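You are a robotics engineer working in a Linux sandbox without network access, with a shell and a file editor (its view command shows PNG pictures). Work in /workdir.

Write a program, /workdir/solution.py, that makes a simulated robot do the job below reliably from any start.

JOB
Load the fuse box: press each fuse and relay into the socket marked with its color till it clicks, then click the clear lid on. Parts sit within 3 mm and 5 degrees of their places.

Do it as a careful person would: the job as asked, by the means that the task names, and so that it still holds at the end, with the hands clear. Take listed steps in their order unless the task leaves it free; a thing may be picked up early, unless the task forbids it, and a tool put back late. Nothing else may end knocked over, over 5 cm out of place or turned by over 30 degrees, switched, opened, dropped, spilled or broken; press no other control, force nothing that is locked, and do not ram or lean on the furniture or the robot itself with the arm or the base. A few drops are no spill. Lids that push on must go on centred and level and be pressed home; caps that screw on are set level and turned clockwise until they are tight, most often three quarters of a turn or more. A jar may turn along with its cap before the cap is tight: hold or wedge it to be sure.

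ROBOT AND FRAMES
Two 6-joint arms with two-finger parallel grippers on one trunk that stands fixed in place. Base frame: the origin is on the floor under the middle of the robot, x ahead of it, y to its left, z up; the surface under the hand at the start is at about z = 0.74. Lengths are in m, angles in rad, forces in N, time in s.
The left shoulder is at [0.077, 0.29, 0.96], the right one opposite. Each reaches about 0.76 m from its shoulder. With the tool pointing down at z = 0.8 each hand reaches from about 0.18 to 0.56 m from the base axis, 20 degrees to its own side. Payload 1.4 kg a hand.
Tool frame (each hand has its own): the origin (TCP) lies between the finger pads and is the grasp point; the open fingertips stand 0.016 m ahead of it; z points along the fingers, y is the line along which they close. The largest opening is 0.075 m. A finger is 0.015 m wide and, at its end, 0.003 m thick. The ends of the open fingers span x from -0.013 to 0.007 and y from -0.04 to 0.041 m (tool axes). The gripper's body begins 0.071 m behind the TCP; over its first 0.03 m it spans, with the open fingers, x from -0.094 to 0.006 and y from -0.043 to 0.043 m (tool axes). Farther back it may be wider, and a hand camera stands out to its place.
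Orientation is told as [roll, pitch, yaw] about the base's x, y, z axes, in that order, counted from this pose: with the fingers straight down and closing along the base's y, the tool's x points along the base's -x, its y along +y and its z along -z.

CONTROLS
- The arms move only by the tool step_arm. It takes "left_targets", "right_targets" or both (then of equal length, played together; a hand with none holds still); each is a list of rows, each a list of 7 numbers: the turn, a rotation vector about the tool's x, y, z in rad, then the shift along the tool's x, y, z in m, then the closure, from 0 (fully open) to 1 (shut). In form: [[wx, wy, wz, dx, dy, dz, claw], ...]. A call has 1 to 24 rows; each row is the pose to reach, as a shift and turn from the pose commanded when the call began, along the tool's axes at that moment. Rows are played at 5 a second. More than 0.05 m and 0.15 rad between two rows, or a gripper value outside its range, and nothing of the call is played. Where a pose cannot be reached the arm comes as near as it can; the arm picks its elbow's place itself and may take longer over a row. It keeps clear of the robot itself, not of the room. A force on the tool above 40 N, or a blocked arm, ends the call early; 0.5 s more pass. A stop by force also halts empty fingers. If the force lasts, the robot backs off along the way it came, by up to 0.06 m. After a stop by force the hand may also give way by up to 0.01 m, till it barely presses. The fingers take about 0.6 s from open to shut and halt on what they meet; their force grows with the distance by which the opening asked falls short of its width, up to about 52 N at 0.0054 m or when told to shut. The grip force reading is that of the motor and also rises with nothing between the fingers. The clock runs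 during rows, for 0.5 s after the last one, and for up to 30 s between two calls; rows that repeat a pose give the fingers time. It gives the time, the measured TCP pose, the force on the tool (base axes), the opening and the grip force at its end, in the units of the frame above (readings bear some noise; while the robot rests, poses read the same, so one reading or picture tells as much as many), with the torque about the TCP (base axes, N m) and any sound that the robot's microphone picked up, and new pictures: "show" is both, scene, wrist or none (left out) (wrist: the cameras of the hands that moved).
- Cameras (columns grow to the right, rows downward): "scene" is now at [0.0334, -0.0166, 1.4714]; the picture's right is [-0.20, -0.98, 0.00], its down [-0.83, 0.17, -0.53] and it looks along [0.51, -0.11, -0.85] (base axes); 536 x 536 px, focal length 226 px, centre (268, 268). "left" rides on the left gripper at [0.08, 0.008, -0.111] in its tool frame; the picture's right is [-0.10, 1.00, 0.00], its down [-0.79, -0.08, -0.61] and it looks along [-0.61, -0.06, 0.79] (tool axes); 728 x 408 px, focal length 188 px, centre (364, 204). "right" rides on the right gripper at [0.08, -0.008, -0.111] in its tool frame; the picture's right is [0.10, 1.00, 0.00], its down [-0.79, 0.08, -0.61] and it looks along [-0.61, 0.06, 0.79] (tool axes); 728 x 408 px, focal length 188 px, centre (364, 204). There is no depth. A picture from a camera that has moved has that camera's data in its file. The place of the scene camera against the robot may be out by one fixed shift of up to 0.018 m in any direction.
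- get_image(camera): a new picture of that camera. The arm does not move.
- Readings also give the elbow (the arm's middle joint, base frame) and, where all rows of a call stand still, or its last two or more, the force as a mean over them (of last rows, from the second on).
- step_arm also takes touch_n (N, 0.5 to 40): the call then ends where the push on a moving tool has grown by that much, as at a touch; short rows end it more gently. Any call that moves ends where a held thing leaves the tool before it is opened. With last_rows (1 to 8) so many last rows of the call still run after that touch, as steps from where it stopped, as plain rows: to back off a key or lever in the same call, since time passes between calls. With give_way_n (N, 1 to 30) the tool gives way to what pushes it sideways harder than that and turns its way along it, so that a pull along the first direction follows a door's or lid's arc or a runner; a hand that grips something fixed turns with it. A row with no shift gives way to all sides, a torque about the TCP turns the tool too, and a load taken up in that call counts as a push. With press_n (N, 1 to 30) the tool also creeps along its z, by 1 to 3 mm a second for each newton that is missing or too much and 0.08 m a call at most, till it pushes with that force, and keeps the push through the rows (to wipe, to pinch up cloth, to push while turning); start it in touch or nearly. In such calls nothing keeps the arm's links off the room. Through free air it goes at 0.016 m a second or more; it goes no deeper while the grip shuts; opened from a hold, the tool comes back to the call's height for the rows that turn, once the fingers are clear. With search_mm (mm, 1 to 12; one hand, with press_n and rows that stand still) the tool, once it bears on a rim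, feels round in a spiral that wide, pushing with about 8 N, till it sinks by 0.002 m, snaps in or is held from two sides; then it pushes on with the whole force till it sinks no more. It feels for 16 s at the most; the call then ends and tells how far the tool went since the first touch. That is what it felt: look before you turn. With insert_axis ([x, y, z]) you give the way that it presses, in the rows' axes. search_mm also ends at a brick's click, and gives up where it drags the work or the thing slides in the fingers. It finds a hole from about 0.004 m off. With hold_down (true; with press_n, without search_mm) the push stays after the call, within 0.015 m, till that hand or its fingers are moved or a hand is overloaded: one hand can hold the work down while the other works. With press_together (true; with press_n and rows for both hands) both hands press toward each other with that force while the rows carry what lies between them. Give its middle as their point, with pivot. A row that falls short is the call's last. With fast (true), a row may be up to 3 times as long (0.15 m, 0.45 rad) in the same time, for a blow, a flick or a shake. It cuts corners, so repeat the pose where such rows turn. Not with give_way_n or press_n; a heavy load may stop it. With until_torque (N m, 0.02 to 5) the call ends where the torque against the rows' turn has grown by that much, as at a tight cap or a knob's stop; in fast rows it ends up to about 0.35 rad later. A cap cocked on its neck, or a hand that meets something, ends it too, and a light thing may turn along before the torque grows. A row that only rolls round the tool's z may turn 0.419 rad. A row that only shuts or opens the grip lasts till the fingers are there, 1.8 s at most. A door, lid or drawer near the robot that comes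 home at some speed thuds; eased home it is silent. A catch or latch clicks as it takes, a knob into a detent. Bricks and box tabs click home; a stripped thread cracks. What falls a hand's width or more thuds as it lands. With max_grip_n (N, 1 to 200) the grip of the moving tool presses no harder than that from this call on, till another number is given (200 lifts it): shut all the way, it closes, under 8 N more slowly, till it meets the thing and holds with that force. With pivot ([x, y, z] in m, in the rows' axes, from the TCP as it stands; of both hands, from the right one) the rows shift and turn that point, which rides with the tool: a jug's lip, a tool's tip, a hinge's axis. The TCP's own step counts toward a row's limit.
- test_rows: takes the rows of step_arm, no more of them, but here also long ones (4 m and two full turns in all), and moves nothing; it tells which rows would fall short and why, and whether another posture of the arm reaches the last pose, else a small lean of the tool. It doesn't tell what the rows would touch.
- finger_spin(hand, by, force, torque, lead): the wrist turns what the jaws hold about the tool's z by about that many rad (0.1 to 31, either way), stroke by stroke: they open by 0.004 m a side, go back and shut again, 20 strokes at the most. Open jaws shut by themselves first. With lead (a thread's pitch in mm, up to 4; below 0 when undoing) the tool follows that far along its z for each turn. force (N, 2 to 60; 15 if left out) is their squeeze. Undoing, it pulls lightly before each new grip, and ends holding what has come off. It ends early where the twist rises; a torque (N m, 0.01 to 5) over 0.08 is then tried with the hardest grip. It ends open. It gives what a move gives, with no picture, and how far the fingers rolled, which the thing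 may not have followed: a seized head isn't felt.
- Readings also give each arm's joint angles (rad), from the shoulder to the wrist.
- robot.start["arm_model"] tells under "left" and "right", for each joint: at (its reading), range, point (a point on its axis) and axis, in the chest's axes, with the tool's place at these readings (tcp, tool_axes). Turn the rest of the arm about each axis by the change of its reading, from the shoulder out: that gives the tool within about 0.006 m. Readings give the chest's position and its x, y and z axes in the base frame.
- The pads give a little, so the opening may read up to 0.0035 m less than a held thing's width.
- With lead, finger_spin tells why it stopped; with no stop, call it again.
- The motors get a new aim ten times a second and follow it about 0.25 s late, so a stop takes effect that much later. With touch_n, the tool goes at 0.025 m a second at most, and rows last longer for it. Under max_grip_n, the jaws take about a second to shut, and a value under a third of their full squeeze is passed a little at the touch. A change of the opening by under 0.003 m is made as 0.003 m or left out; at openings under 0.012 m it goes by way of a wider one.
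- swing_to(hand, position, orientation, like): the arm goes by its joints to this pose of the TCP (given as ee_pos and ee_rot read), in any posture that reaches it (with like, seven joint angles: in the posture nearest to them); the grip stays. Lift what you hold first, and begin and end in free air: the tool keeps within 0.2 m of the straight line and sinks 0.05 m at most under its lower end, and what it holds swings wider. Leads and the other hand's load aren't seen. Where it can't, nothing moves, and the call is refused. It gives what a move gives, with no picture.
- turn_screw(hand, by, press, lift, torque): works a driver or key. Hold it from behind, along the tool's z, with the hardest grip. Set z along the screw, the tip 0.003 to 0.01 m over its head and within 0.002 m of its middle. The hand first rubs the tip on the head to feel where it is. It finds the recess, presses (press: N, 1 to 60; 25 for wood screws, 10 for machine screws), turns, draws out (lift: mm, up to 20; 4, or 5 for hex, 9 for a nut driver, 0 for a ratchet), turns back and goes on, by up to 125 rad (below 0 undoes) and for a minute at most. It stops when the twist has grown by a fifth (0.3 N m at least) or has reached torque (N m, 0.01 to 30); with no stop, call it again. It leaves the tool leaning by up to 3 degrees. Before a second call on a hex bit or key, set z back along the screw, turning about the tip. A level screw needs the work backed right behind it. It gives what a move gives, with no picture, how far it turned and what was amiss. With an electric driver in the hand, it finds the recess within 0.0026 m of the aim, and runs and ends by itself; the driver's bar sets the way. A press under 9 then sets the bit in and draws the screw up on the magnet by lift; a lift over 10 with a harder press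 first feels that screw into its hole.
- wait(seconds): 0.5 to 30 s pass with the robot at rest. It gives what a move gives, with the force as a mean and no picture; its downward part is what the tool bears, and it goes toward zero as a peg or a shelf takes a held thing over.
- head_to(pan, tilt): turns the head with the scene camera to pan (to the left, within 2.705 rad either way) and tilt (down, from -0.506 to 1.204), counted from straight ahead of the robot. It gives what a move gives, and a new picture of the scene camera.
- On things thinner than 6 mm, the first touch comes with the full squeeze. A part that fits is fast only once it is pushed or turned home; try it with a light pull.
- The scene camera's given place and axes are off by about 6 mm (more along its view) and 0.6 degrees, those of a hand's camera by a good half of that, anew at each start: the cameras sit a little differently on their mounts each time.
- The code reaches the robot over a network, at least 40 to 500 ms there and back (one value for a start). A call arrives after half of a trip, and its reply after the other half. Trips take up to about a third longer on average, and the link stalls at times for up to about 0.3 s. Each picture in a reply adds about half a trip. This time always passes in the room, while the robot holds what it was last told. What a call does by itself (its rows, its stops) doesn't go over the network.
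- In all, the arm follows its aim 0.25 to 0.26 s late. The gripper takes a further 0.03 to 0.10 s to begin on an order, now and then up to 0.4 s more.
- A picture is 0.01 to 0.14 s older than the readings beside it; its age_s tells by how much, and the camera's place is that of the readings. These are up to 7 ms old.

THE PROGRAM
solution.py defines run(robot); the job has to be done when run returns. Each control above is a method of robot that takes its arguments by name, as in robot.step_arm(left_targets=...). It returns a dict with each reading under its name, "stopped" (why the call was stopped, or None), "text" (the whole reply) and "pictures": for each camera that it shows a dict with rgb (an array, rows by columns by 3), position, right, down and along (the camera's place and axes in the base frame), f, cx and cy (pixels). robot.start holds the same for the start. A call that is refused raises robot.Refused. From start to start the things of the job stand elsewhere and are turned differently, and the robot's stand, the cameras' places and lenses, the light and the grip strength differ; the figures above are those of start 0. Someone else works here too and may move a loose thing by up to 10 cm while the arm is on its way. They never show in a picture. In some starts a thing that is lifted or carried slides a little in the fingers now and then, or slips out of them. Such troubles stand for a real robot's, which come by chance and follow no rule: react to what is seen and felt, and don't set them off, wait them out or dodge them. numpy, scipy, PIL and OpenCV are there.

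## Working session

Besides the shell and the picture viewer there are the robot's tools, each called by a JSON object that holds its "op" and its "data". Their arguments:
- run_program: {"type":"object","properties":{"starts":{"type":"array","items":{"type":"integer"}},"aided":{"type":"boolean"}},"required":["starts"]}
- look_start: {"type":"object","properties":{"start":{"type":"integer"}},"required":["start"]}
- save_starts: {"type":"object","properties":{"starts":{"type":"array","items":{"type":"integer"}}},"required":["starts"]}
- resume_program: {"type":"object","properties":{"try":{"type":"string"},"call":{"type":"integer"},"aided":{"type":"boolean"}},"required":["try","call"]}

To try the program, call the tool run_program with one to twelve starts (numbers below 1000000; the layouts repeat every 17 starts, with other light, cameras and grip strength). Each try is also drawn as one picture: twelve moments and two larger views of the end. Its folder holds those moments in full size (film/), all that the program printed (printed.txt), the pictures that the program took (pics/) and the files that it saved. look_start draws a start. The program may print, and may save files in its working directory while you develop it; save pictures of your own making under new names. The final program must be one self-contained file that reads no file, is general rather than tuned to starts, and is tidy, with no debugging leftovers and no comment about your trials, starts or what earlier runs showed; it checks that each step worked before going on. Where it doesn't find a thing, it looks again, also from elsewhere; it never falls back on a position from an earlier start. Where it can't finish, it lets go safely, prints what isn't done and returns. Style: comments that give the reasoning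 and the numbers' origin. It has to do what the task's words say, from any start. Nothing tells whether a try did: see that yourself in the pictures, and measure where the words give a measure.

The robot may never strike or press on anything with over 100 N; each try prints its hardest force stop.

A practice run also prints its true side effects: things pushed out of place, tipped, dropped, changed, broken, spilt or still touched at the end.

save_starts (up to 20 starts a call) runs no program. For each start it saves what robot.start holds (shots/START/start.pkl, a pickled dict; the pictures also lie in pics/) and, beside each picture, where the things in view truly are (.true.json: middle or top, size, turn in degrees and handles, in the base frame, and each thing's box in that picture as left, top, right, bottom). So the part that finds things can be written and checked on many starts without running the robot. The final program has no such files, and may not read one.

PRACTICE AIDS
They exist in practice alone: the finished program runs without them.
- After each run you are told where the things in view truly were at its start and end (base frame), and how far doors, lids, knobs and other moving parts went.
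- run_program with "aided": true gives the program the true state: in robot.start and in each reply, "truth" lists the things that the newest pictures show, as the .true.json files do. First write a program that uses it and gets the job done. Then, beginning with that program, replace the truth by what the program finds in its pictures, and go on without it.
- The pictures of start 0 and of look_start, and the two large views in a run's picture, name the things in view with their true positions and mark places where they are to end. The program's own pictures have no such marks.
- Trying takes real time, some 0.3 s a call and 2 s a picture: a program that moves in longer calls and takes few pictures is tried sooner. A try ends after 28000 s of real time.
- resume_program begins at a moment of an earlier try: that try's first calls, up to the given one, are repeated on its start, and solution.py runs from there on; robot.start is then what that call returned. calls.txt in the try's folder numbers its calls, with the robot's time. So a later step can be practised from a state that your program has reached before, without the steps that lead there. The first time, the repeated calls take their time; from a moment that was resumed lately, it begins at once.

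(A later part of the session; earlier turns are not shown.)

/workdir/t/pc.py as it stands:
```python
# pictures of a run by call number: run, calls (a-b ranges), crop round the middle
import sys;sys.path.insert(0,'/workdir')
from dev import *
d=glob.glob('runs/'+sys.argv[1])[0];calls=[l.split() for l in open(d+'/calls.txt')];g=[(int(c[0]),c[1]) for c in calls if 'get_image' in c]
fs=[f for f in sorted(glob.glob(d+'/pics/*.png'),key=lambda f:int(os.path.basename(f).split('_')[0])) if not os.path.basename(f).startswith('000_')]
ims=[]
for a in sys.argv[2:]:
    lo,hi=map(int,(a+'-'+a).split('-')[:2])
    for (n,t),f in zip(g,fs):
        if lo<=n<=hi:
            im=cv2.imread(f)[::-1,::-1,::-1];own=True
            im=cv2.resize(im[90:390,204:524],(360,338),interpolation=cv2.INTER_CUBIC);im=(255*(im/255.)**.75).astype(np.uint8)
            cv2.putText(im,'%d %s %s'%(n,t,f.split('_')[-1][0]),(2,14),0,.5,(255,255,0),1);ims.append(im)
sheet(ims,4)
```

```bash
cd /workdir && awk 'NR>360{printf "%s:%d:%s ", $1,$2,substr($4,1,2)} NR>360&&NR%16==0{print ""}' runs/035_start106/calls.txt; echo; sed -n 2335,2379p solution.py; sed -n 1250,1292p solution.py
```

```text
361:863:st 362:864:ge 363:866:st 364:868:st 365:869:st 366:871:st 367:878:st 368:880:st 
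369:881:sw 370:882:st 371:886:st 372:886:ge 373:887:ge 374:891:st 375:893:st 376:894:st 377:895:st 378:898:st 379:902:st 380:906:st 381:907:sw 382:912:st 383:912:ge 384:913:ge 
385:916:st 386:916:ge 387:917:ge 388:920:st 389:921:st 390:923:st 391:924:st 392:926:st 393:932:st 394:933:sw 395:934:st 396:936:st 397:937:st 398:939:st 399:939:ge 400:939:ge 
401:942:st 402:944:st 403:947:st 404:949:sw 405:952:st 406:953:ge 407:958:st 408:959:ge 409:964:st 410:968:st 411:968:ge 412:970:st 413:971:st 414:973:st 415:974:st 416:977:st 
417:979:st 418:985:st 419:986:st 420:988:st 421:989:st 422:991:st 423:994:st 424:994:ge 425:999:st 426:999:ge 427:1003:st 428:1008:st 429:1008:ge 430:1010:st 431:1012:st 432:1013:st 
433:1015:st 434:1021:st 435:1023:st 436:1025:sw 437:1026:st 438:1031:st 439:1033:st 440:1034:ge 441:1034:ge 442:1038:st 443:1040:st 444:1041:st 445:1042:st 446:1043:st 447:1046:st 448:1050:st 
449:1055:st 450:1057:st 451:1059:sw 452:1064:st 453:1064:ge 454:1065:ge 455:1068:st 456:1068:ge 457:1069:ge 458:1072:st 459:1073:st 460:1074:st 461:1076:st 462:1078:st 463:1095:st 464:1096:sw 
465:1097:st 466:1099:st 467:1100:st 468:1102:st 469:1102:ge 470:1103:ge 471:1105:st 472:1107:st 473:1111:st 474:1112:sw 475:1115:st 476:1116:ge 477:1120:st 478:1120:ge 479:1129:st 480:1130:sw 
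481:1131:st 482:1135:st 483:1135:ge 484:1137:st 485:1139:st 486:1141:st 487:1143:st 488:1145:st 489:1148:st 490:1149:st 491:1151:st 492:1155:st 493:1156:sw 494:1160:st 495:1161:ge 496:1167:st 
497:1168:ge 498:1171:st 499:1173:st 500:1173:ge 501:1176:st 502:1177:st 503:1179:st 504:1181:st 505:1184:st 506:1185:sw 507:1187:st 508:1191:st 509:1191:ge 510:1192:ge 511:1196:st 512:1197:st 
513:1199:st 514:1200:st 515:1202:st 516:1206:st 517:1210:st 518:1211:sw 519:1216:st 520:1217:ge 521:1217:ge 522:1221:st 523:1221:ge 524:1222:ge 525:1225:st 526:1227:st 527:1229:st 528:1230:st 
529:1232:st 530:1233:st 531:1233:ge 532:1234:ge 533:1237:st 534:1239:st 535:1242:st 536:1245:st 537:1245:ge 538:1252:st 539:1252:ge 540:1255:st 541:1259:st 542:1260:ge 543:1262:st 544:1263:st 
545:1265:st 546:1266:st 547:1268:st 548:1272:st 549:1273:sw 550:1274:st 551:1278:st 552:1279:ge 553:1279:ge 554:1283:st 555:1284:st 556:1286:st 557:1287:st 558:1289:st 559:1294:st 560:1296:st 
561:1298:sw 562:1302:st 563:1302:ge 564:1303:ge 565:1306:st 566:1306:ge 567:1307:ge 568:1310:st 569:1311:st 570:1312:st 571:1314:st 572:1316:st 573:1333:st 574:1334:sw 575:1335:st 576:1337:st 
577:1338:st 578:1338:ge 579:1339:ge 580:1342:st 581:1344:st 582:1347:st 583:1348:sw 584:1351:st 585:1352:ge 586:1358:st 587:1358:ge 588:1361:st 589:1367:st 590:1368:st 591:1368:ge 592:1370:st 
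593:1371:st 594:1373:st 595:1375:st 596:1381:st 597:1382:sw 598:1383:st 599:1395:st 600:1397:st 601:1399:st 602:1401:st 603:1404:st 604:1405:sw 605:1408:st 606:1408:ge 607:1414:st 608:1416:st 
609:1416:ge 610:1420:st 611:1426:st 612:1428:st 613:1428:ge 614:1431:st 615:1432:st 616:1434:st 617:1436:st 618:1440:st 619:1441:st 620:1445:st 621:1445:ge 622:1445:ge 623:1449:st 624:1450:st 
625:1452:st 626:1453:st 627:1455:st 628:1457:st 629:1461:st 630:1464:st 631:1466:sw 632:1470:st 633:1470:ge 634:1470:ge 635:1474:st 636:1474:ge 637:1475:ge 638:1478:st 639:1479:st 640:1480:st 
641:1482:st 642:1484:st 643:1500:st 644:1502:sw 645:1503:st 646:1504:st 647:1506:st 648:1506:ge 649:1507:ge 650:1510:st 651:1512:st 652:1515:st 653:1516:sw 654:1520:st 655:1521:ge 656:1527:st 
657:1530:st 658:1530:ge 659:1535:st 660:1539:st 661:1540:ge 662:1542:st 663:1543:st 664:1545:st 665:1546:st 666:1550:st 667:1552:st 668:1554:st 669:1559:st 670:1560:sw 671:1565:st 672:1565:ge 
673:1572:st 674:1574:st 675:1574:ge 676:1577:st 677:1578:ge 678:1583:st 679:1589:st 680:1592:st 681:1592:ge 682:1594:st 683:1595:st 684:1599:st 685:1601:st 686:1603:st 687:1604:ge 688:1607:st 
689:1607:ge 690:1611:st 691:1612:ge 692:1617:st 693:1623:st 694:1626:st 695:1627:ge 696:1628:st 697:1630:st 698:1633:st 699:1635:st 700:1638:st 701:1638:ge 702:1644:st 703:1646:st 704:1646:ge 
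705:1649:st 706:1650:ge 707:1654:st 708:1660:st 709:1664:st 710:1664:ge 711:1666:st 712:1668:st 713:1671:st 714:1672:sw 715:1674:st 716:1678:st 717:1678:ge 718:1682:st 719:1682:ge 720:1686:st 
721:1691:st 722:1692:ge 723:1693:st 724:1695:st 725:1696:st 726:1698:st 727:1701:st 728:1703:sw 729:1707:st 730:1707:ge 731:1708:ge 732:1711:st 733:1711:ge 734:1711:ge 735:1714:st 736:1716:st 
737:1717:st 738:1719:st 739:1720:st 740:1722:st 741:1723:st 742:1725:st 743:1725:ge 744:1726:ge 745:1728:st 746:1730:st 747:1734:st 748:1738:st 749:1739:ge 750:1745:st 751:1745:ge 752:1748:st 
753:1749:ge 754:1753:st 755:1756:st 756:1756:ge 757:1758:st 758:1760:st 759:1761:st 760:1765:st 761:1767:st 762:1769:st 763:1770:ge 764:1776:st 765:1778:st 766:1778:ge 767:1782:st 768:1782:ge 
769:1786:st 770:1786:ge 771:1790:st 772:1793:st 773:1793:ge 774:1795:st 775:1796:st 776:1800:st 777:1802:st 778:1804:st 779:1804:ge 780:1810:st 781:1813:st 782:1813:ge 783:1816:st 784:1820:st 
785:1820:ge 786:1822:st 787:1824:st 788:1825:st 789:1827:st 790:1829:st 791:1834:st 792:1835:sw 793:1836:st 794:1841:st 795:1841:ge 796:1841:ge 797:1845:st 798:1847:st 799:1848:st 800:1849:st 
801:1851:st 802:1856:st 803:1863:st 804:1866:st 805:1869:sw 806:1874:st 807:1876:st 808:1876:ge 809:1876:ge 810:1880:st 811:1881:st 812:1881:ge 813:1882:ge 814:1885:st 815:1886:st 816:1888:st 
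817:1890:st 818:1891:st 819:1893:st 820:1894:st 821:1894:ge 822:1895:ge 823:1897:st 824:1899:st 825:1908:st 826:1912:st 827:1913:ge 828:1918:st 829:1918:ge 830:1921:st 831:1926:st 832:1928:st 
833:1928:ge 834:1930:st 835:1932:st 836:1933:st 837:1935:st 838:1940:st 839:1941:sw 840:1947:st 841:1949:st 842:1949:ge 843:1950:ge 844:1952:st 845:1954:st 846:1954:ge 847:1955:ge 848:1957:st 
849:1958:st 850:1960:st 851:1961:st 852:1963:st 853:1969:st 854:1970:sw 855:1971:st 856:1972:st 857:1974:st 858:1975:st 859:1977:st 860:1977:ge 861:1978:ge 862:1980:st 863:1982:st 864:1983:sw 
865:1988:st 866:1990:st 867:1994:st 
    for side in sorted(SIDES, key=lambda side: rig.hands[side].held is not None) * 3:
        try:
            stow(rig, side)
        except TROUBLES as trouble:
            print(trouble)


def attempt(rig, step, *args):
    """Whether a step worked. If not, the arms are made ready for the next one."""
    try:
        if any(hand.held for hand in rig.hands.values()):
            raise Setback("a hand is not free")
        step(rig, *args)
        return True
    except TROUBLES as trouble:
        print(trouble)
        recover(rig)
        return False


def seat(rig, parts):
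    """A part that gives trouble waits till the others are out of its way."""
    for part in parts * 3:
        for _ in range(4):
            if not part.seated:
                attempt(rig, advance, part)
    return all(part.seated for part in parts)


def run(robot):
    rig = Rig(robot)
    *parts, lid = rig.loose = all_parts()
    if any(attempt(rig, survey) for _ in range(3)):
        for part in rig.loose[::-1]:
            if part.pose is None:
                attempt(rig, search, part)
        for part in parts * 3:
            if behind_panel(part):
                attempt(rig, fetch, part)
        # From right to left, so that seated parts never hide the next socket from the left camera.
        if seat(rig, sorted(parts, key=lambda part: part.socket[1, 3])):
            seat(rig, [lid])
    recover(rig)
    undone = [str(part) for part in rig.loose if not (part.seated and part.clicked)]
    print("Not clicked in: " + ", ".join(undone) if undone else "All fuses and relays are in, and the lid is on.")
class Hand:
    """What is known of one arm besides its calibration."""

    # Friction makes each joint stop this far (rad) short of its aim, whichever way it moves; more for each N m of load.
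    DEAD_BAND, BAND_PER_LOAD = np.array([4.0, 4.5, 8.5, 11.0, 8.0, 6.5]) * 1e-3, np.array([0, 1.2e-3, 0, 0, 0, 0])
    STIFFNESS = np.array([80.0, 80.0, 80.0, 10.0, 10.0, 10.0])       # N m for each rad of lead, from the force readings
    MOST_LAG = 0.11                       # the robot drops, without a word, an aim that lies 0.12 m from the tool

    def __init__(self):
        self.aim, self.sure = None, False  # the commanded pose, and whether the robot has been told it in full
        self.heading = np.zeros(6)        # the way each joint was last driven, -1 to 1
        self.trim = np.zeros(6)           # what the joints have lately fallen short by, besides friction
        self.claw, self.push = 0.0, 0.0   # the closure and the downward push (N) last asked for
        self.opening, self.joints = FULL_OPENING, None
        self.held, self.cast = None, np.zeros(2)      # the part in it; its camera's colour cast


class Rig:
    """Both arms, moved in true poses of the bench frame and kept clear of what is known to be there."""

    PARKED = {"left": np.array([0.1, -0.15, 1.75, 1.35, 0, 0]), "right": np.array([-0.1, -0.15, 1.75, 1.35, 0, 0])}
    TRAVEL_MARGIN = 0.012

    def __init__(self, robot):
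        self.robot, self.hands, self.loose, mounts = robot, {side: Hand() for side in SIDES}, [], {}
        for side in SIDES:
            picture = robot.start["pictures"][side]
            axes = Rotation.from_matrix(np.c_[picture["right"], picture["down"], picture["along"]]).as_matrix()
            mounts[side] = inv(reported_pose(robot.start, side)) @ pose(axes, picture["position"])
        # The search for the panel starts from the middle of the table in front of the robot.
        self.calibration = Calibration(mounts, shift([0.5, -0.12, 0.74 - MAT_Z * MM]))
        self.unseen = [(np.eye(4), Solid(corners((-900, 900), (-1500, 1500), (-300, 50)), step=9999))]
        self.subject = None               # the part last reached for, to which a click belongs
        self.absorb(robot.start)

    def absorb(self, reply):
        for side, hand in self.hands.items():
            self.calibration.follow(side, inverse(side, reported_pose(reply, side)))
            hand.opening, hand.joints = reply[side + "_width"], reply[side + "_joint angles"]
        self.frames = self.calibration.frames()
        return self.listen(reply)

    def listen(self, reply):
```

```bash
cd /workdir && ./py t/pc.py 035_start106 672-723 && ls -la v/a.png
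```

```text
-rw-r--r-- 1 agent agent 2613895 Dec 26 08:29 v/a.png
```

View /workdir/v/a.png

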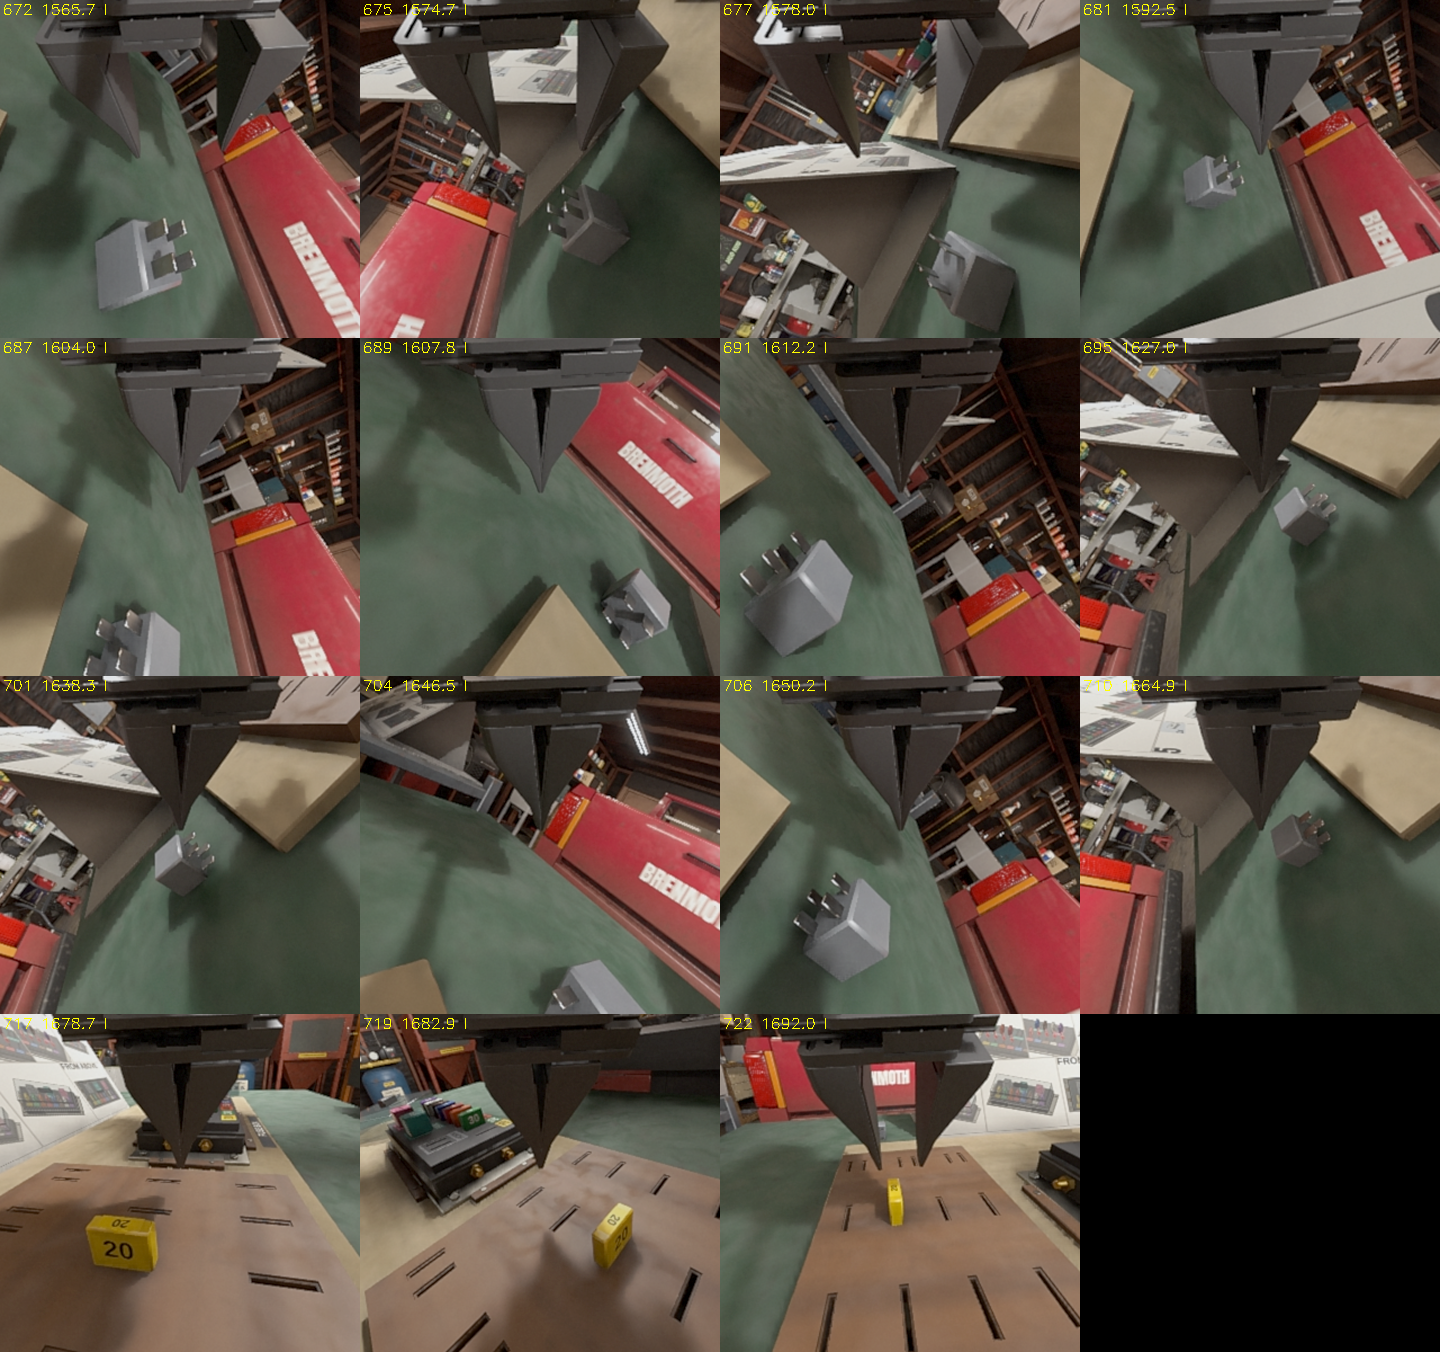

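```bash
cd /workdir && cat > solution.py <<'EOF'
def run(robot):
    print(robot.start["stopped"])
    print(robot.start["text"][:1500])
    robot.get_image(camera="left")
    robot.get_image(camera="scene")
EOF
```

```text
(no output)
```

{"op": "resume_program", "data": {"try": "035_start106", "call": 713}}

```text
start 106: the program ran to its end; ended at 1672 s after 2 calls; force stops 1, the hardest at 40 N; side effects: none; picture: runs/036_start106/film.png
truly, at the start (base frame, m): yellow maxi fuse middle [0.515, 0.095, 0.774], turned -90.0 degrees; green maxi fuse middle [0.405, -0.067, 0.759], turned -151.0 degrees; orange maxi fuse middle [0.627, -0.228, 0.759], turned 64.0 degrees; red maxi fuse middle [0.405, -0.131, 0.759], turned 145.0 degrees; blue maxi fuse middle [0.399, 0.008, 0.759], turned -168.0 degrees; brown maxi fuse middle [0.513, 0.177, 0.744], turned -15.0 degrees; white maxi fuse middle [0.361, 0.065, 0.744], turned -112.0 degrees; purple maxi fuse middle [0.515, 0.132, 0.774], turned -90.0 degrees; horn relay middle [0.753, 0.122, 0.758], turned -5.0 degrees; fan relay middle [0.67, 0.044, 0.769], turned 2.0 degrees; pump relay middle [0.65, 0.085, 0.769], turned -8.0 degrees; fuse box lid middle [0.524, -0.476, 0.786], turned 54.0 degrees; black fuse panel middle [0.505, -0.18, 0.775], turned -90.0 degrees; fuse box parts board middle [0.545, -0.18, 0.754], turned -90.0 degrees; mailer leaflet middle [0.617, 0.71, 0.913], turned -90.0 degrees
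truly, at the end (base frame, m): yellow maxi fuse middle [0.515, 0.095, 0.774], turned -90.0 degrees; green maxi fuse middle [0.488, -0.112, 0.8], turned 90.0 degrees; orange maxi fuse middle [0.488, -0.139, 0.8], turned 90.0 degrees; red maxi fuse middle [0.488, -0.166, 0.8], turned 90.0 degrees; blue maxi fuse middle [0.488, -0.193, 0.8], turned 90.0 degrees; brown maxi fuse middle [0.488, -0.22, 0.8], turned -90.0 degrees; white maxi fuse middle [0.488, -0.247, 0.8], turned 90.0 degrees; purple maxi fuse middle [0.488, -0.274, 0.8], turned 90.0 degrees; horn relay middle [0.75, 0.11, 0.754], turned -109.0 degrees; fan relay middle [0.537, -0.18, 0.803], turned -90.0 degrees; pump relay middle [0.537, -0.25, 0.803], turned 90.0 degrees; fuse box lid middle [0.524, -0.476, 0.786], turned 54.0 degrees; fuse box parts board middle [0.545, -0.18, 0.754], turned -90.0 degrees; fuse box leaflet middle [0.81, -0.18, 0.873], turned -90.0 degrees; black fuse panel middle [0.506, -0.179, 0.775], turned -90.0 degrees
stopped in row 10 (left hand): the force on the tool passed its limit at 40 N (the readings are from after the stop); the commanded pose is now the measured one
t: 1671.0
left_ee_pos: [0.7069, 0.1435, 0.7629]
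left_ee_rot: [0.808, -0.092, -1.856]
left_force: [-0.2, -0.3, -0.5]
left_ft_torque: [0.05, 0.0, -0.02]
left_width: 0.0
left_grip_force: 43.8
left_joint angles: [0.288, 1.222, 0.0, 1.077, 0.033, 1.51, -1.501]
left_elbow: [0.317, 0.2239, 1.05]
right_ee_pos: [0.2812, -0.3235, 1.0318]
right_ee_rot: [0.035, -0.169, -0.155]
right_force: [-0.8, -0.7, -0.4]
right_ft_torque: [-0.01, 0.01, 0.02]
right_width: 0.0169
right_grip_force: 0.1
right_joint angles: [-0.134, -0.155, 0.0, 1.745, 1.382, 1.539, 0.021]
right_elbow: [0.039, -0.2972, 1.2208]
left joints allow a turn about the tool's z of: [0.524, -3.665]
chest position: [0.0001, 0.0, 0.96]
chest axes: [[1.0, 0.0, 0.0], [0.0, 1.0, 0.0], [0.0, 0.0, 1.0]]
head pan, tilt: [-0.045, 0.871]
stops so far: 1, the hardest at 40 N
stopped in row 10 (left hand): the force on the tool passed its limit at 40 N (the readings are from after the stop); the commanded pose is now the measured one
```

```bash
cd /workdir && cp solution_035.py solution.py && cmp solution.py fusebox.py && ls -d runs/036* && ls runs/036*/pics
```

```text
runs/036_start106
776_left.json
776_left.png
777_scene.json
777_scene.png
```

View /workdir/runs/036_start106/pics/776_left.png

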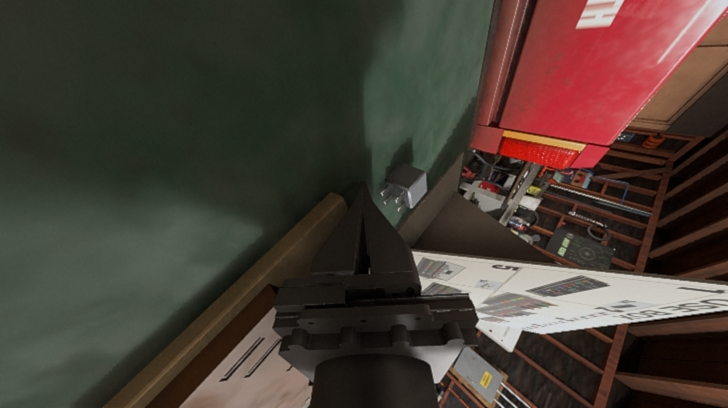

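```bash
cd /workdir && for s in 103 108 111 112; do echo "== $s"; awk '{d=$2-p; if (d>7.5 && d<15.5 || d>19) printf "%s:%d:%s(%.0f) ", $1,$2,substr($4,1,2),d; p=$2}' runs/035_start$s/calls.txt; echo; done; awk 'NR>=36&&NR<=150{printf "%s:%d:%s ", $1,$2,substr($4,1,2)}' runs/035_start103/calls.txt; cat devsol.py; sed -n 1,200p hooks.py
```

```text
== 103
43:117:sw(23) 318:637:st(15) 494:985:sw(12) 502:1017:sw(12) 510:1045:sw(12) 
== 108
45:110:sw(23) 217:456:sw(8) 225:486:st(9) 378:807:st(10) 401:863:st(11) 527:1103:st(13) 691:1405:st(12) 700:1424:st(9) 
== 111
45:129:sw(22) 414:970:st(11) 536:1246:st(11) 725:1644:st(11) 
== 112
46:136:sw(22) 569:1253:st(10) 797:1746:st(12) 
36:85:st 37:85:ge 38:87:st 39:88:ge 40:90:st 41:90:ge 42:94:st 43:117:sw 44:121:st 45:121:ge 46:125:st 47:125:ge 48:129:st 49:129:ge 50:134:st 51:138:st 52:139:ge 53:140:st 54:142:st 55:143:st 56:144:st 57:146:st 58:151:st 59:153:st 60:154:st 61:156:st 62:161:st 63:162:sw 64:167:st 65:167:ge 66:172:st 67:172:ge 68:176:st 69:180:st 70:180:ge 71:182:st 72:183:st 73:184:st 74:186:st 75:191:st 76:193:st 77:194:st 78:195:st 79:198:st 80:198:ge 81:203:st 82:203:ge 83:206:st 84:209:st 85:209:ge 86:211:st 87:212:st 88:213:st 89:214:st 90:216:st 91:220:st 92:221:sw 93:222:st 94:225:st 95:225:ge 96:226:ge 97:229:st 98:231:st 99:232:st 100:233:st 101:234:st 102:238:st 103:241:st 104:243:sw 105:248:st 106:248:ge 107:248:ge 108:251:st 109:252:st 110:252:ge 111:253:ge 112:255:st 113:256:st 114:258:st 115:259:st 116:261:st 117:267:st 118:268:sw 119:269:st 120:270:st 121:272:st 122:273:st 123:273:ge 124:273:ge 125:276:st 126:277:st 127:280:st 128:281:sw 129:285:st 130:285:ge 131:288:st 132:288:ge 133:291:st 134:295:st 135:296:ge 136:297:st 137:299:st 138:300:st 139:302:st 140:305:st 141:306:sw 142:307:st 143:311:st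 144:311:ge 145:311:ge 146:316:st 147:316:st 148:322:st 149:323:st 150:323:ge import sys;sys.path.insert(0,'/workdir')
from hooks import *
def run(robot):
    robot=Proxy(robot)
    try: F.run(robot)
    except Exception: log(traceback.format_exc());raise
    finally: save(truth=robot.truth)
"""dev only: logging round the robot"""
import sys,os,time,pickle,copy,traceback;sys.path.insert(0,'/workdir')
import fusebox as F,numpy as np
np.set_printoptions(precision=1,suppress=True,linewidth=200)
KEYS={'taken','heard',"right joints allow a turn about the tool's z of","left joints allow a turn about the tool's z of",'left_mean force','right_mean force'}
START=int(os.getcwd().split('start')[-1]) if 'start' in os.getcwd() else -1
R=[None]
class Proxy:
    def __init__(s,robot): s.r=robot;s.Refused=robot.Refused;s.start=robot.start;s.n=0;s.t=0;s.truth={};s.calls=[];s.note(robot.start);R[0]=s
    def note(s,o):
        s.t=o.get('t',s.t);s.last=o
        for x in o.get('truth') or []: s.truth[x['name']]=dict(x,n=s.n)
    def __getattr__(s,k):
        f=getattr(s.r,k)
        def g(**kw):
            s.n+=1
            try: o=f(**kw)
            except s.Refused as e: log('REFUSED',k,str(e)[:200]);raise
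            s.note(o)
            new=set(o)-KEYS
            if new: KEYS.update(new);log('new keys',{k:o[k] for k in new}) if s.n>3 else 0
            if o.get('stopped') or any(w in o['text'] for w in('out of reach','heard')):
                log('!',o.get('stopped'),[l[:200] for l in o['text'].split('\n') if any(w in l for w in('out of reach','heard'))])
            return o
        return g
def log(*a):
    with open('log.txt','a') as f: print('[%d %.0f]'%(R[0].n,R[0].t),*a,file=f)
F.print=lambda *a:(log('>>',*a),print(*a))
def strip(v):
    v=copy.copy(v);v.rgb=None;v.hands=[(f,s.tag) for f,s in v.hands if hasattr(s,'tag')];return v
VIEWS=[];EVENTS=[]
_hs=F.hand_solid
def hs(*a):
    s=_hs(*a);s.tag=a;return s
F.hand_solid=hs;F.LINK.tag='link'
def world(rig,p):
    for s,h in rig.hands.items():
        if h.held is p: return rig.frames[s]@p.pose
    return p.pose
def true(p):
    T=R[0].truth;t=T.get({'fuse':p.name+' maxi fuse','relay':p.name+' relay','lid':'fuse box lid'}[p.kind])
    if t is None or 'black fuse panel' not in T: return None
    return dict(t,c=np.array(t['centre'])-T['black fuse panel']['centre']-[0,0,.02])
def err(rig,p):
    t,at=true(p),world(rig,p)
    if at is None: return 'None'
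    if t is None: return 'at%s'%(at[:3,3]*1e3).round()
    c=F.apply(at,np.array([[0,0,(p.tip[0,2]+p.half[2])/2]]))[0]
    y=' yaw %.1f/%d q%.2f'%(np.degrees(np.arctan2(at[1,1],at[0,1]))%180,t['yaw']%180,p.fit) if p.kind=='lid' else ''
    return 'at%s e%s tilt %.1f/%d%s%s'%((c*1e3).round(),(c-t['c'])*1e3,np.degrees(np.arccos(np.clip(at[2,2],-1,1))),t['tilt'],y,' old'*(t['n']<R[0].n))
_look=F.Rig.look
def look(rig,side,*a,**k):
    before=rig.frames[side];v=_look(rig,side,*a,**k);v.n=rig.robot.n;v.innov=F.twist(F.inv(before)@rig.frames[side])*1e3;v.index=len(VIEWS)
    v.frames={k:np.array(x) for k,x in rig.frames.items()};v.open={s:h.opening for s,h in rig.hands.items()}
    v.parts={p.name:None if p.pose is None else np.array(world(rig,p)) for p in rig.loose};v.true={p.name:true(p) for p in rig.loose}
    if F.norm(v.innov[3:])>4 and rig.robot.t>110: log('  innov',side,v.innov[3:],v.found)
    VIEWS.append(strip(v));return v
F.Rig.look=look
def wrap(name,before=None,after=None):
    if not hasattr(F,name): return
    f=getattr(F,name)
    def g(*a,**k):
        c=before(*a,**k) if before else None
        o=f(*a,**k)
        if after: after(c,o,*a,**k)
        return o
    setattr(F,name,g)
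def gd(g):
    G=g.poses;return 'w%.0f s%.0f m%.1f y%s z%s p%s'%(g.widths*1e3,g.strokes*1e3,g.merits,G[:3,1].round(1),G[:3,2].round(1),(G[:3,3]*1e3).round())
wrap('inspect',lambda rig,p:len(VIEWS),lambda c,o,rig,p:log('INSPECT',p,'v%d-%d q%.2f'%(c,len(VIEWS)-1,p.fit),err(rig,p)))
wrap('search',lambda rig,p:log(' search',p,'q%.2f'%p.fit),lambda c,o,rig,p:log(' found',err(rig,p)))
wrap('pick',lambda rig,s,p,g,*a:log(' pick',s,gd(g),a),lambda c,o,rig,s,p,*a:log(' picked w%.1f'%(rig.hands[s].opening*1e3),err(rig,p)))
wrap('lay_down',lambda rig,s:rig.hands[s].held,lambda p,o,rig,s:log(' laid',err(rig,p)))
wrap('drag',lambda rig,s,p,a,b:log(' drag',s,(b-a)[:3,3]*1e3,err(rig,p)),lambda c,o,rig,s,p,*a:log(' dragged',err(rig,p)))
wrap('hand_over',lambda rig,s:rig.hands[s].held,lambda p,o,rig,s:log(' passed w%.1f'%(rig.hands[F.other(s)].opening*1e3),(F.inv(p.pose)[:3,3]*1e3).round(),F.inv(p.pose)[:3,2].round(1),err(rig,p)))
wrap('insert',lambda rig,s,*a:rig.hands[s].held,lambda p,o,rig,*a:log(' SEATED',p,err(rig,p)))
def m_after(c,o,rig,s,views,doubt):
    p=rig.hands[s].held;d=F.twist(F.pose(p.pose[:3,:3]@c[:3,:3].T,p.pose[:3,3]-c[:3,3]))
    EVENTS.append(dict(kind='measure',side=s,views=[v.index for v in views],name=p.name,before=c,after=p.pose.copy(),tool=rig.frames[s].copy(),true=true(p),doubt=doubt,seated=[q.name for q in rig.loose if q.seated]))
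    log('  measure#%d d'%(len(EVENTS)-1),d[:3]/F.DEG,d[3:]*1e3,err(rig,p),' '.join('%.2f'%v.found.get('panel',0) for v in views))
wrap('measure',lambda rig,s,*a:rig.hands[s].held.pose.copy(),m_after)
wrap('reorient',lambda p,*a:p.pose.copy(),lambda c,o,p,tool,seen:log('  reorient',(F.inv(c)@p.pose)[:3,[0,2]].T.ravel().round().astype(int),[[int(sum(s.printed(tool@c@k) for s in seen)),int(sum(s.pinned(tool@c@k).sum() for s in seen))] for k in (np.eye(4),F.turn(2,np.pi/2),F.turn(0,np.pi))]) if p.kind=='relay' or not np.allclose(c,p.pose) else 0)
_slide=F.Rig.slide
def slide(rig,side,goal,pace=.4,push=0.):
    o=_slide(rig,side,goal,pace,push);p=rig.hands[side].held
    if push and p and (push<4 or p.clicked or push>20): log('   push %.0f'%push,err(rig,p),rig.hands[side].force)
    if 0: log('   TEXT',[l[:300] for l in rig.robot.last['text'].split('\n') if not any(l.startswith(w) for w in('left','chest','head','t:','right_j','right_elb'))])
    return o
F.Rig.slide=slide
def checkpoint(rig):
    r,rig.robot=rig.robot,None;pickle.dump(rig,open('ck%d.pkl'%r.n,'wb'));rig.robot=r;save(truth=r.truth)
def restore(robot,path):
    rig=pickle.load(open(path,'rb'));rig.robot=robot;rig.subject=None;robot.n=int(path.split('ck')[-1][:-4]);robot.start=dict(robot.start,pictures=pickle.load(open('/workdir/shots/0/start.pkl','rb'))['pictures'])
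    for p,q in zip(rig.loose,F.all_parts()): p.__dict__={**q.__dict__,**{k:p.__dict__[k] for k in('pose','seated','fit','decoys','visits','clicked','presses','left_at') if k in p.__dict__}}
    return rig
wrap('survey',None,lambda c,o,rig:(log('survey',[(p.name,err(rig,p)) for p in rig.loose if p.pose is None or (true(p) and F.norm(p.pose[:3,3]-true(p)['c'])>.015)]),checkpoint(rig)))
wrap('attempt',None,lambda c,o,rig,*a:checkpoint(rig))
def save(**kw): pickle.dump(dict(views=VIEWS,events=EVENTS,**kw),open('log.pkl','wb'))

_abs=F.Rig.absorb
def absorb(rig,reply):
    for s,h in rig.hands.items(): h.force=np.array(reply[s+'_force'])
    return _abs(rig,reply)
F.Rig.absorb=absorb
_feel=F.Rig.feel_in
def feel(rig,side):
    p=rig.hands[side].held;_feel(rig,side);log('   FEEL',err(rig,p),rig.hands[side].force,rig.hands[side].sure)
F.Rig.feel_in=feel
SENDS=[]
_send=F.Rig.send
def send(rig,side,aims,*a,**k):
    q0=rig.calibration.q[side].copy();h=rig.hands[side];a0=F.inverse(side,h.aim)
    try: return _send(rig,side,aims,*a,**k)
    finally: SENDS.append(dict(n=rig.robot.n,side=side,q0=q0,a0=a0,aims=F.inverse(side,np.array(aims)),q=rig.calibration.q[side].copy(),force=h.force,heading=h.heading.copy(),trim=h.trim.copy(),push=h.push,lost=h.aim is None or not h.sure,held=h.held and h.held.name))
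F.Rig.send=send
def save(**kw): pickle.dump(dict(views=VIEWS,events=EVENTS,sends=SENDS,**kw),open('log.pkl','wb'))

_grip=F.Rig.grip
def grip(rig,side,opening,*a):
    _grip(rig,side,opening,*a)
    if opening==0 and rig.hands[F.other(side)].held: log('   take w%.1f'%(rig.hands[side].opening*1e3))
F.Rig.grip=grip
_settle=F.Rig.settle
def settle(rig,side,goal,tolerance=(.001,.001,.0015),*a):
    n=rig.robot.n;_settle(rig,side,goal,tolerance,*a);e=(rig.frames[side]-goal)[:3,3]
    if (abs(e)>1.5*np.array(tolerance)).any(): log('   settle',side[0],rig.robot.n-n,e*1e3,rig.hands[side].trim*1e3)
F.Rig.settle=settle

_ll=F.last_look
def ll(rig,side,p):
    before=p.pose.copy()
    try: _ll(rig,side,p)
    finally: EVENTS.append(dict(kind='last',views=[len(VIEWS)-1],name=p.name,before=before,after=p.pose.copy(),true=true(p),fit=p.fit,side=side))
F.last_look=ll

# ---- fault injection (dev only), by start number
DONE=set()
def once(k):
    if k in DONE: return False
    DONE.add(k);return True
def drop(rig,side):
    log('   INJECT drop',err(rig,rig.hands[side].held));rig.send(side,[rig.hands[side].aim]*2,0.3);rig.send(side,[rig.hands[side].aim]*2,1.)
if START in (60,):
    _s2=F.Rig.slide
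    def s2(rig,side,goal,pace=.4,push=0.):
        p=rig.hands[side].held
        return _s2(rig,side,goal,pace,min(push,6) if p and p.presses==0 and p.name in('pump','red','clear','white') else push)
    F.Rig.slide=s2
if START in (61,62,63):
    _ap=F.Insertion.approach
    def ap(s):
        _ap(s)
        if s.part.name in {61:('clear','brown'),62:('red','fan'),63:('white','horn')}[START] and once(s.part.name): drop(s.rig,s.side)
    F.Insertion.approach=ap
    _tr=F.Rig.travel
    def tr(rig,side,goal):
        p=rig.hands[side].held
        if p and p.name in {61:('green',),62:('clear',),63:('clear','pump')}[START] and F.norm(rig.tool(side,goal)[:2,3])<.12 and once(p.name+'t'):
            path=rig.route(side,goal);f={61:.7,62:.5,63:.85}[START];rig.follow(side,np.vstack([path[:-1],path[-2]+f*(path[-1]-path[-2])]));drop(rig,side)
        _tr(rig,side,goal)
    F.Rig.travel=tr
if 200<=START<300:
    RNG=np.random.default_rng(START)
    def drop(rig,side):
        h=rig.hands[side];log('   INJECT drop',h.held,err(rig,h.held));rig.know_aim(side);rig.send(side,[h.aim]*3,1-(h.opening+.014)/.075);rig.send(side,[h.aim]*2,1.)
    _tr=F.Rig.travel
    def tr(rig,side,goal):
        p=rig.hands[side].held
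        if p and RNG.random()<(.6 if p.kind=='lid' else .25) and once(p.name):
            path=rig.route(side,np.atleast_2d(goal)[0])
            if path is not None:
                path=np.vstack([np.linspace(a,b,10,endpoint=False) for a,b in zip(path,path[1:])]+[path[-1]]);k=int(RNG.integers(2,len(path)+1))
                rig.follow(side,path[:k]);drop(rig,side)
        _tr(rig,side,goal)
    F.Rig.travel=tr
```

```bash
cd /workdir && awk 'NR>=470&&NR<=535{printf "%s:%d:%s ", $1,$2,substr($4,1,2)}' runs/035_start103/calls.txt; ./py t/pc.py 035_start103 484-530
```

```text
470:934:st 471:934:ge 472:934:ge 473:937:st 474:938:st 475:939:st 476:940:st 477:942:st 478:943:st 479:944:st 480:946:st 481:947:st 482:947:ge 483:947:ge 484:949:st 485:951:st 486:955:st 487:958:st 488:959:ge 489:964:st 490:964:ge 491:971:st 492:972:sw 493:973:st 494:985:sw 495:989:st 496:989:ge 497:995:st 498:998:st 499:998:ge 500:1003:st 501:1004:st 502:1017:sw 503:1021:st 504:1021:ge 505:1024:st 506:1024:ge 507:1032:st 508:1032:st 509:1033:st 510:1045:sw 511:1051:st 512:1051:ge 513:1055:st 514:1055:ge 515:1061:st 516:1066:st 517:1068:st 518:1068:ge 519:1069:st 520:1071:st 521:1072:st 522:1074:st 523:1077:st 524:1079:st 525:1079:st 526:1081:st 527:1085:st 528:1090:st 529:1090:ge 530:1097:st 531:1099:st 532:1099:ge 533:1102:st 534:1107:st 535:1108:st 
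```

View /workdir/v/a.png

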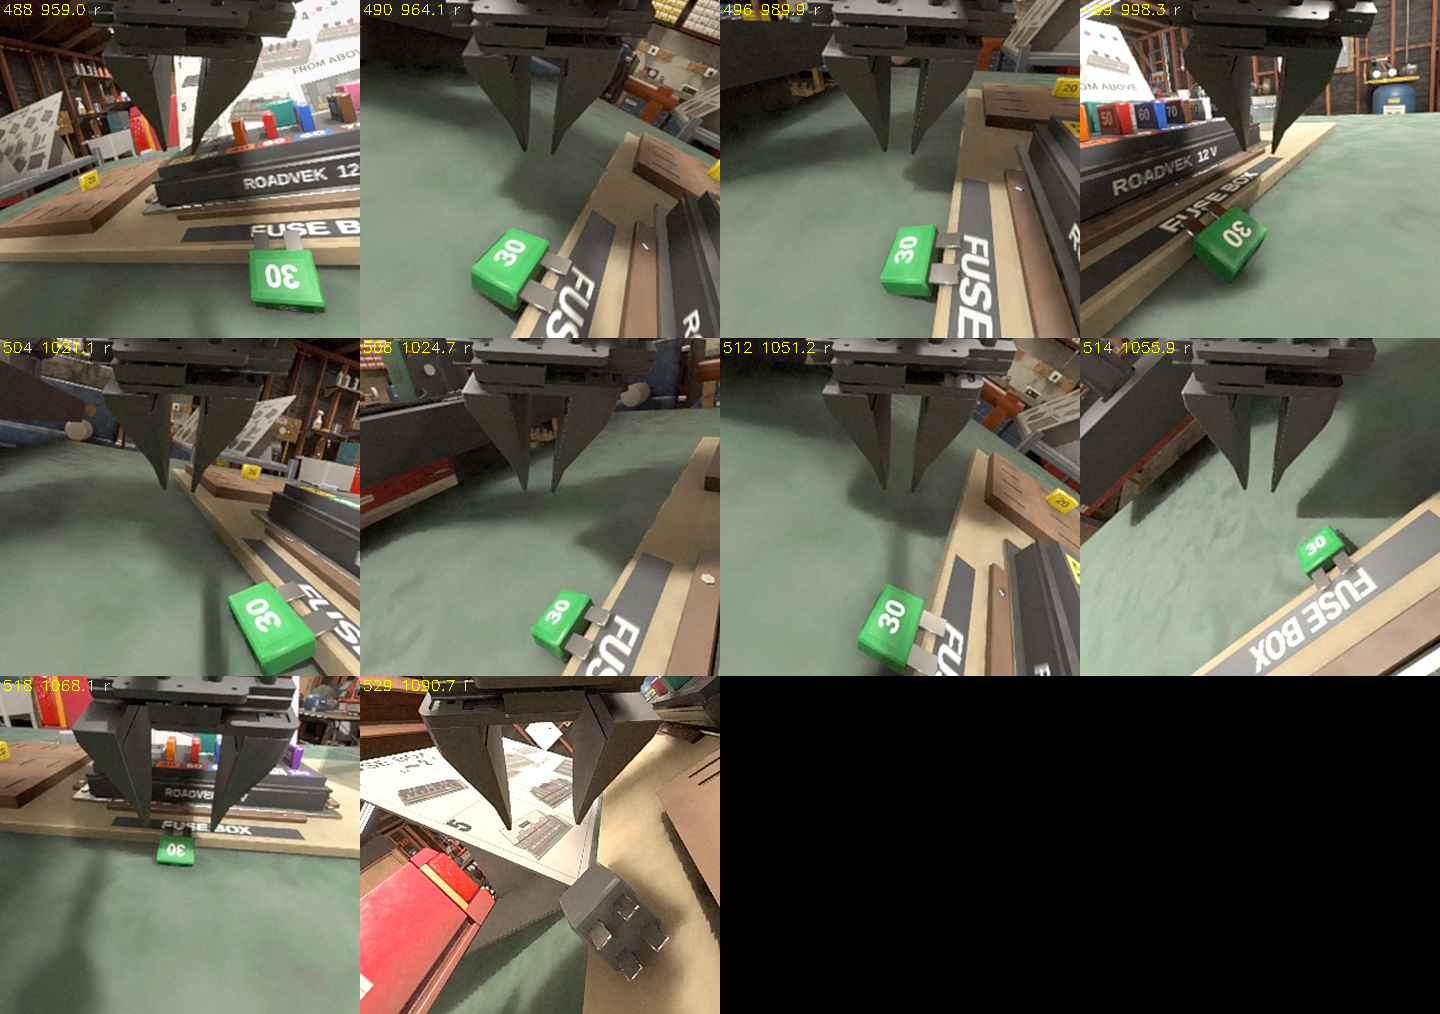

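```bash
cd /workdir && cp -r src src_bak_035 && ls -d runs/032* runs/034* && ls runs/032_start*/ck*.pkl | awk -F/ '{print $2}' | uniq -c; grep -n "no clear path" runs/03[2-4]*/log.txt | head -40; cat t/p.py; grep -n "^STAND_OFF\|^PICK_RISE\|^RELEASE\|STAND_OFF =" -A1 fusebox.py | head
```

```text
runs/032_start100
runs/032_start101
runs/032_start85
runs/032_start87
runs/032_start88
runs/032_start89
runs/032_start93
runs/032_start95
runs/032_start96
runs/032_start97
runs/032_start98
runs/032_start99
runs/034_start300
runs/034_start307
runs/034_start314
     19 032_start100
     27 032_start101
     22 032_start85
     19 032_start87
     20 032_start88
     24 032_start89
     40 032_start93
     19 032_start95
     21 032_start96
     20 032_start97
     21 032_start98
     24 032_start99
runs/032_start101/log.txt:215:[819 1786] >> no clear path for the left arm
runs/033_start204/log.txt:101:[410 866] >> no clear path for the left arm
runs/033_start204/log.txt:102:[410 866] >> no clear path for the left arm
runs/033_start204/log.txt:190:[719 1510] >> no clear path for the right arm
runs/033_start214/log.txt:289:[1166 2451] >> no clear path for the left arm
runs/033_start216/log.txt:103:[411 850] >> no clear path for the left arm
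runs/034_start300/log.txt:9:[79 200] >> no clear path for the right arm
def sub(f,a,b):
    p='/workdir/src/'+f;s=open(p).read()
    assert s.count(a)==1,(f,a,s.count(a))
    open(p,'w').write(s.replace(a,b))
1232:PICK_RISE, STAND_OFF, RELEASE = 0.035, 0.045, 0.004
1233-
```

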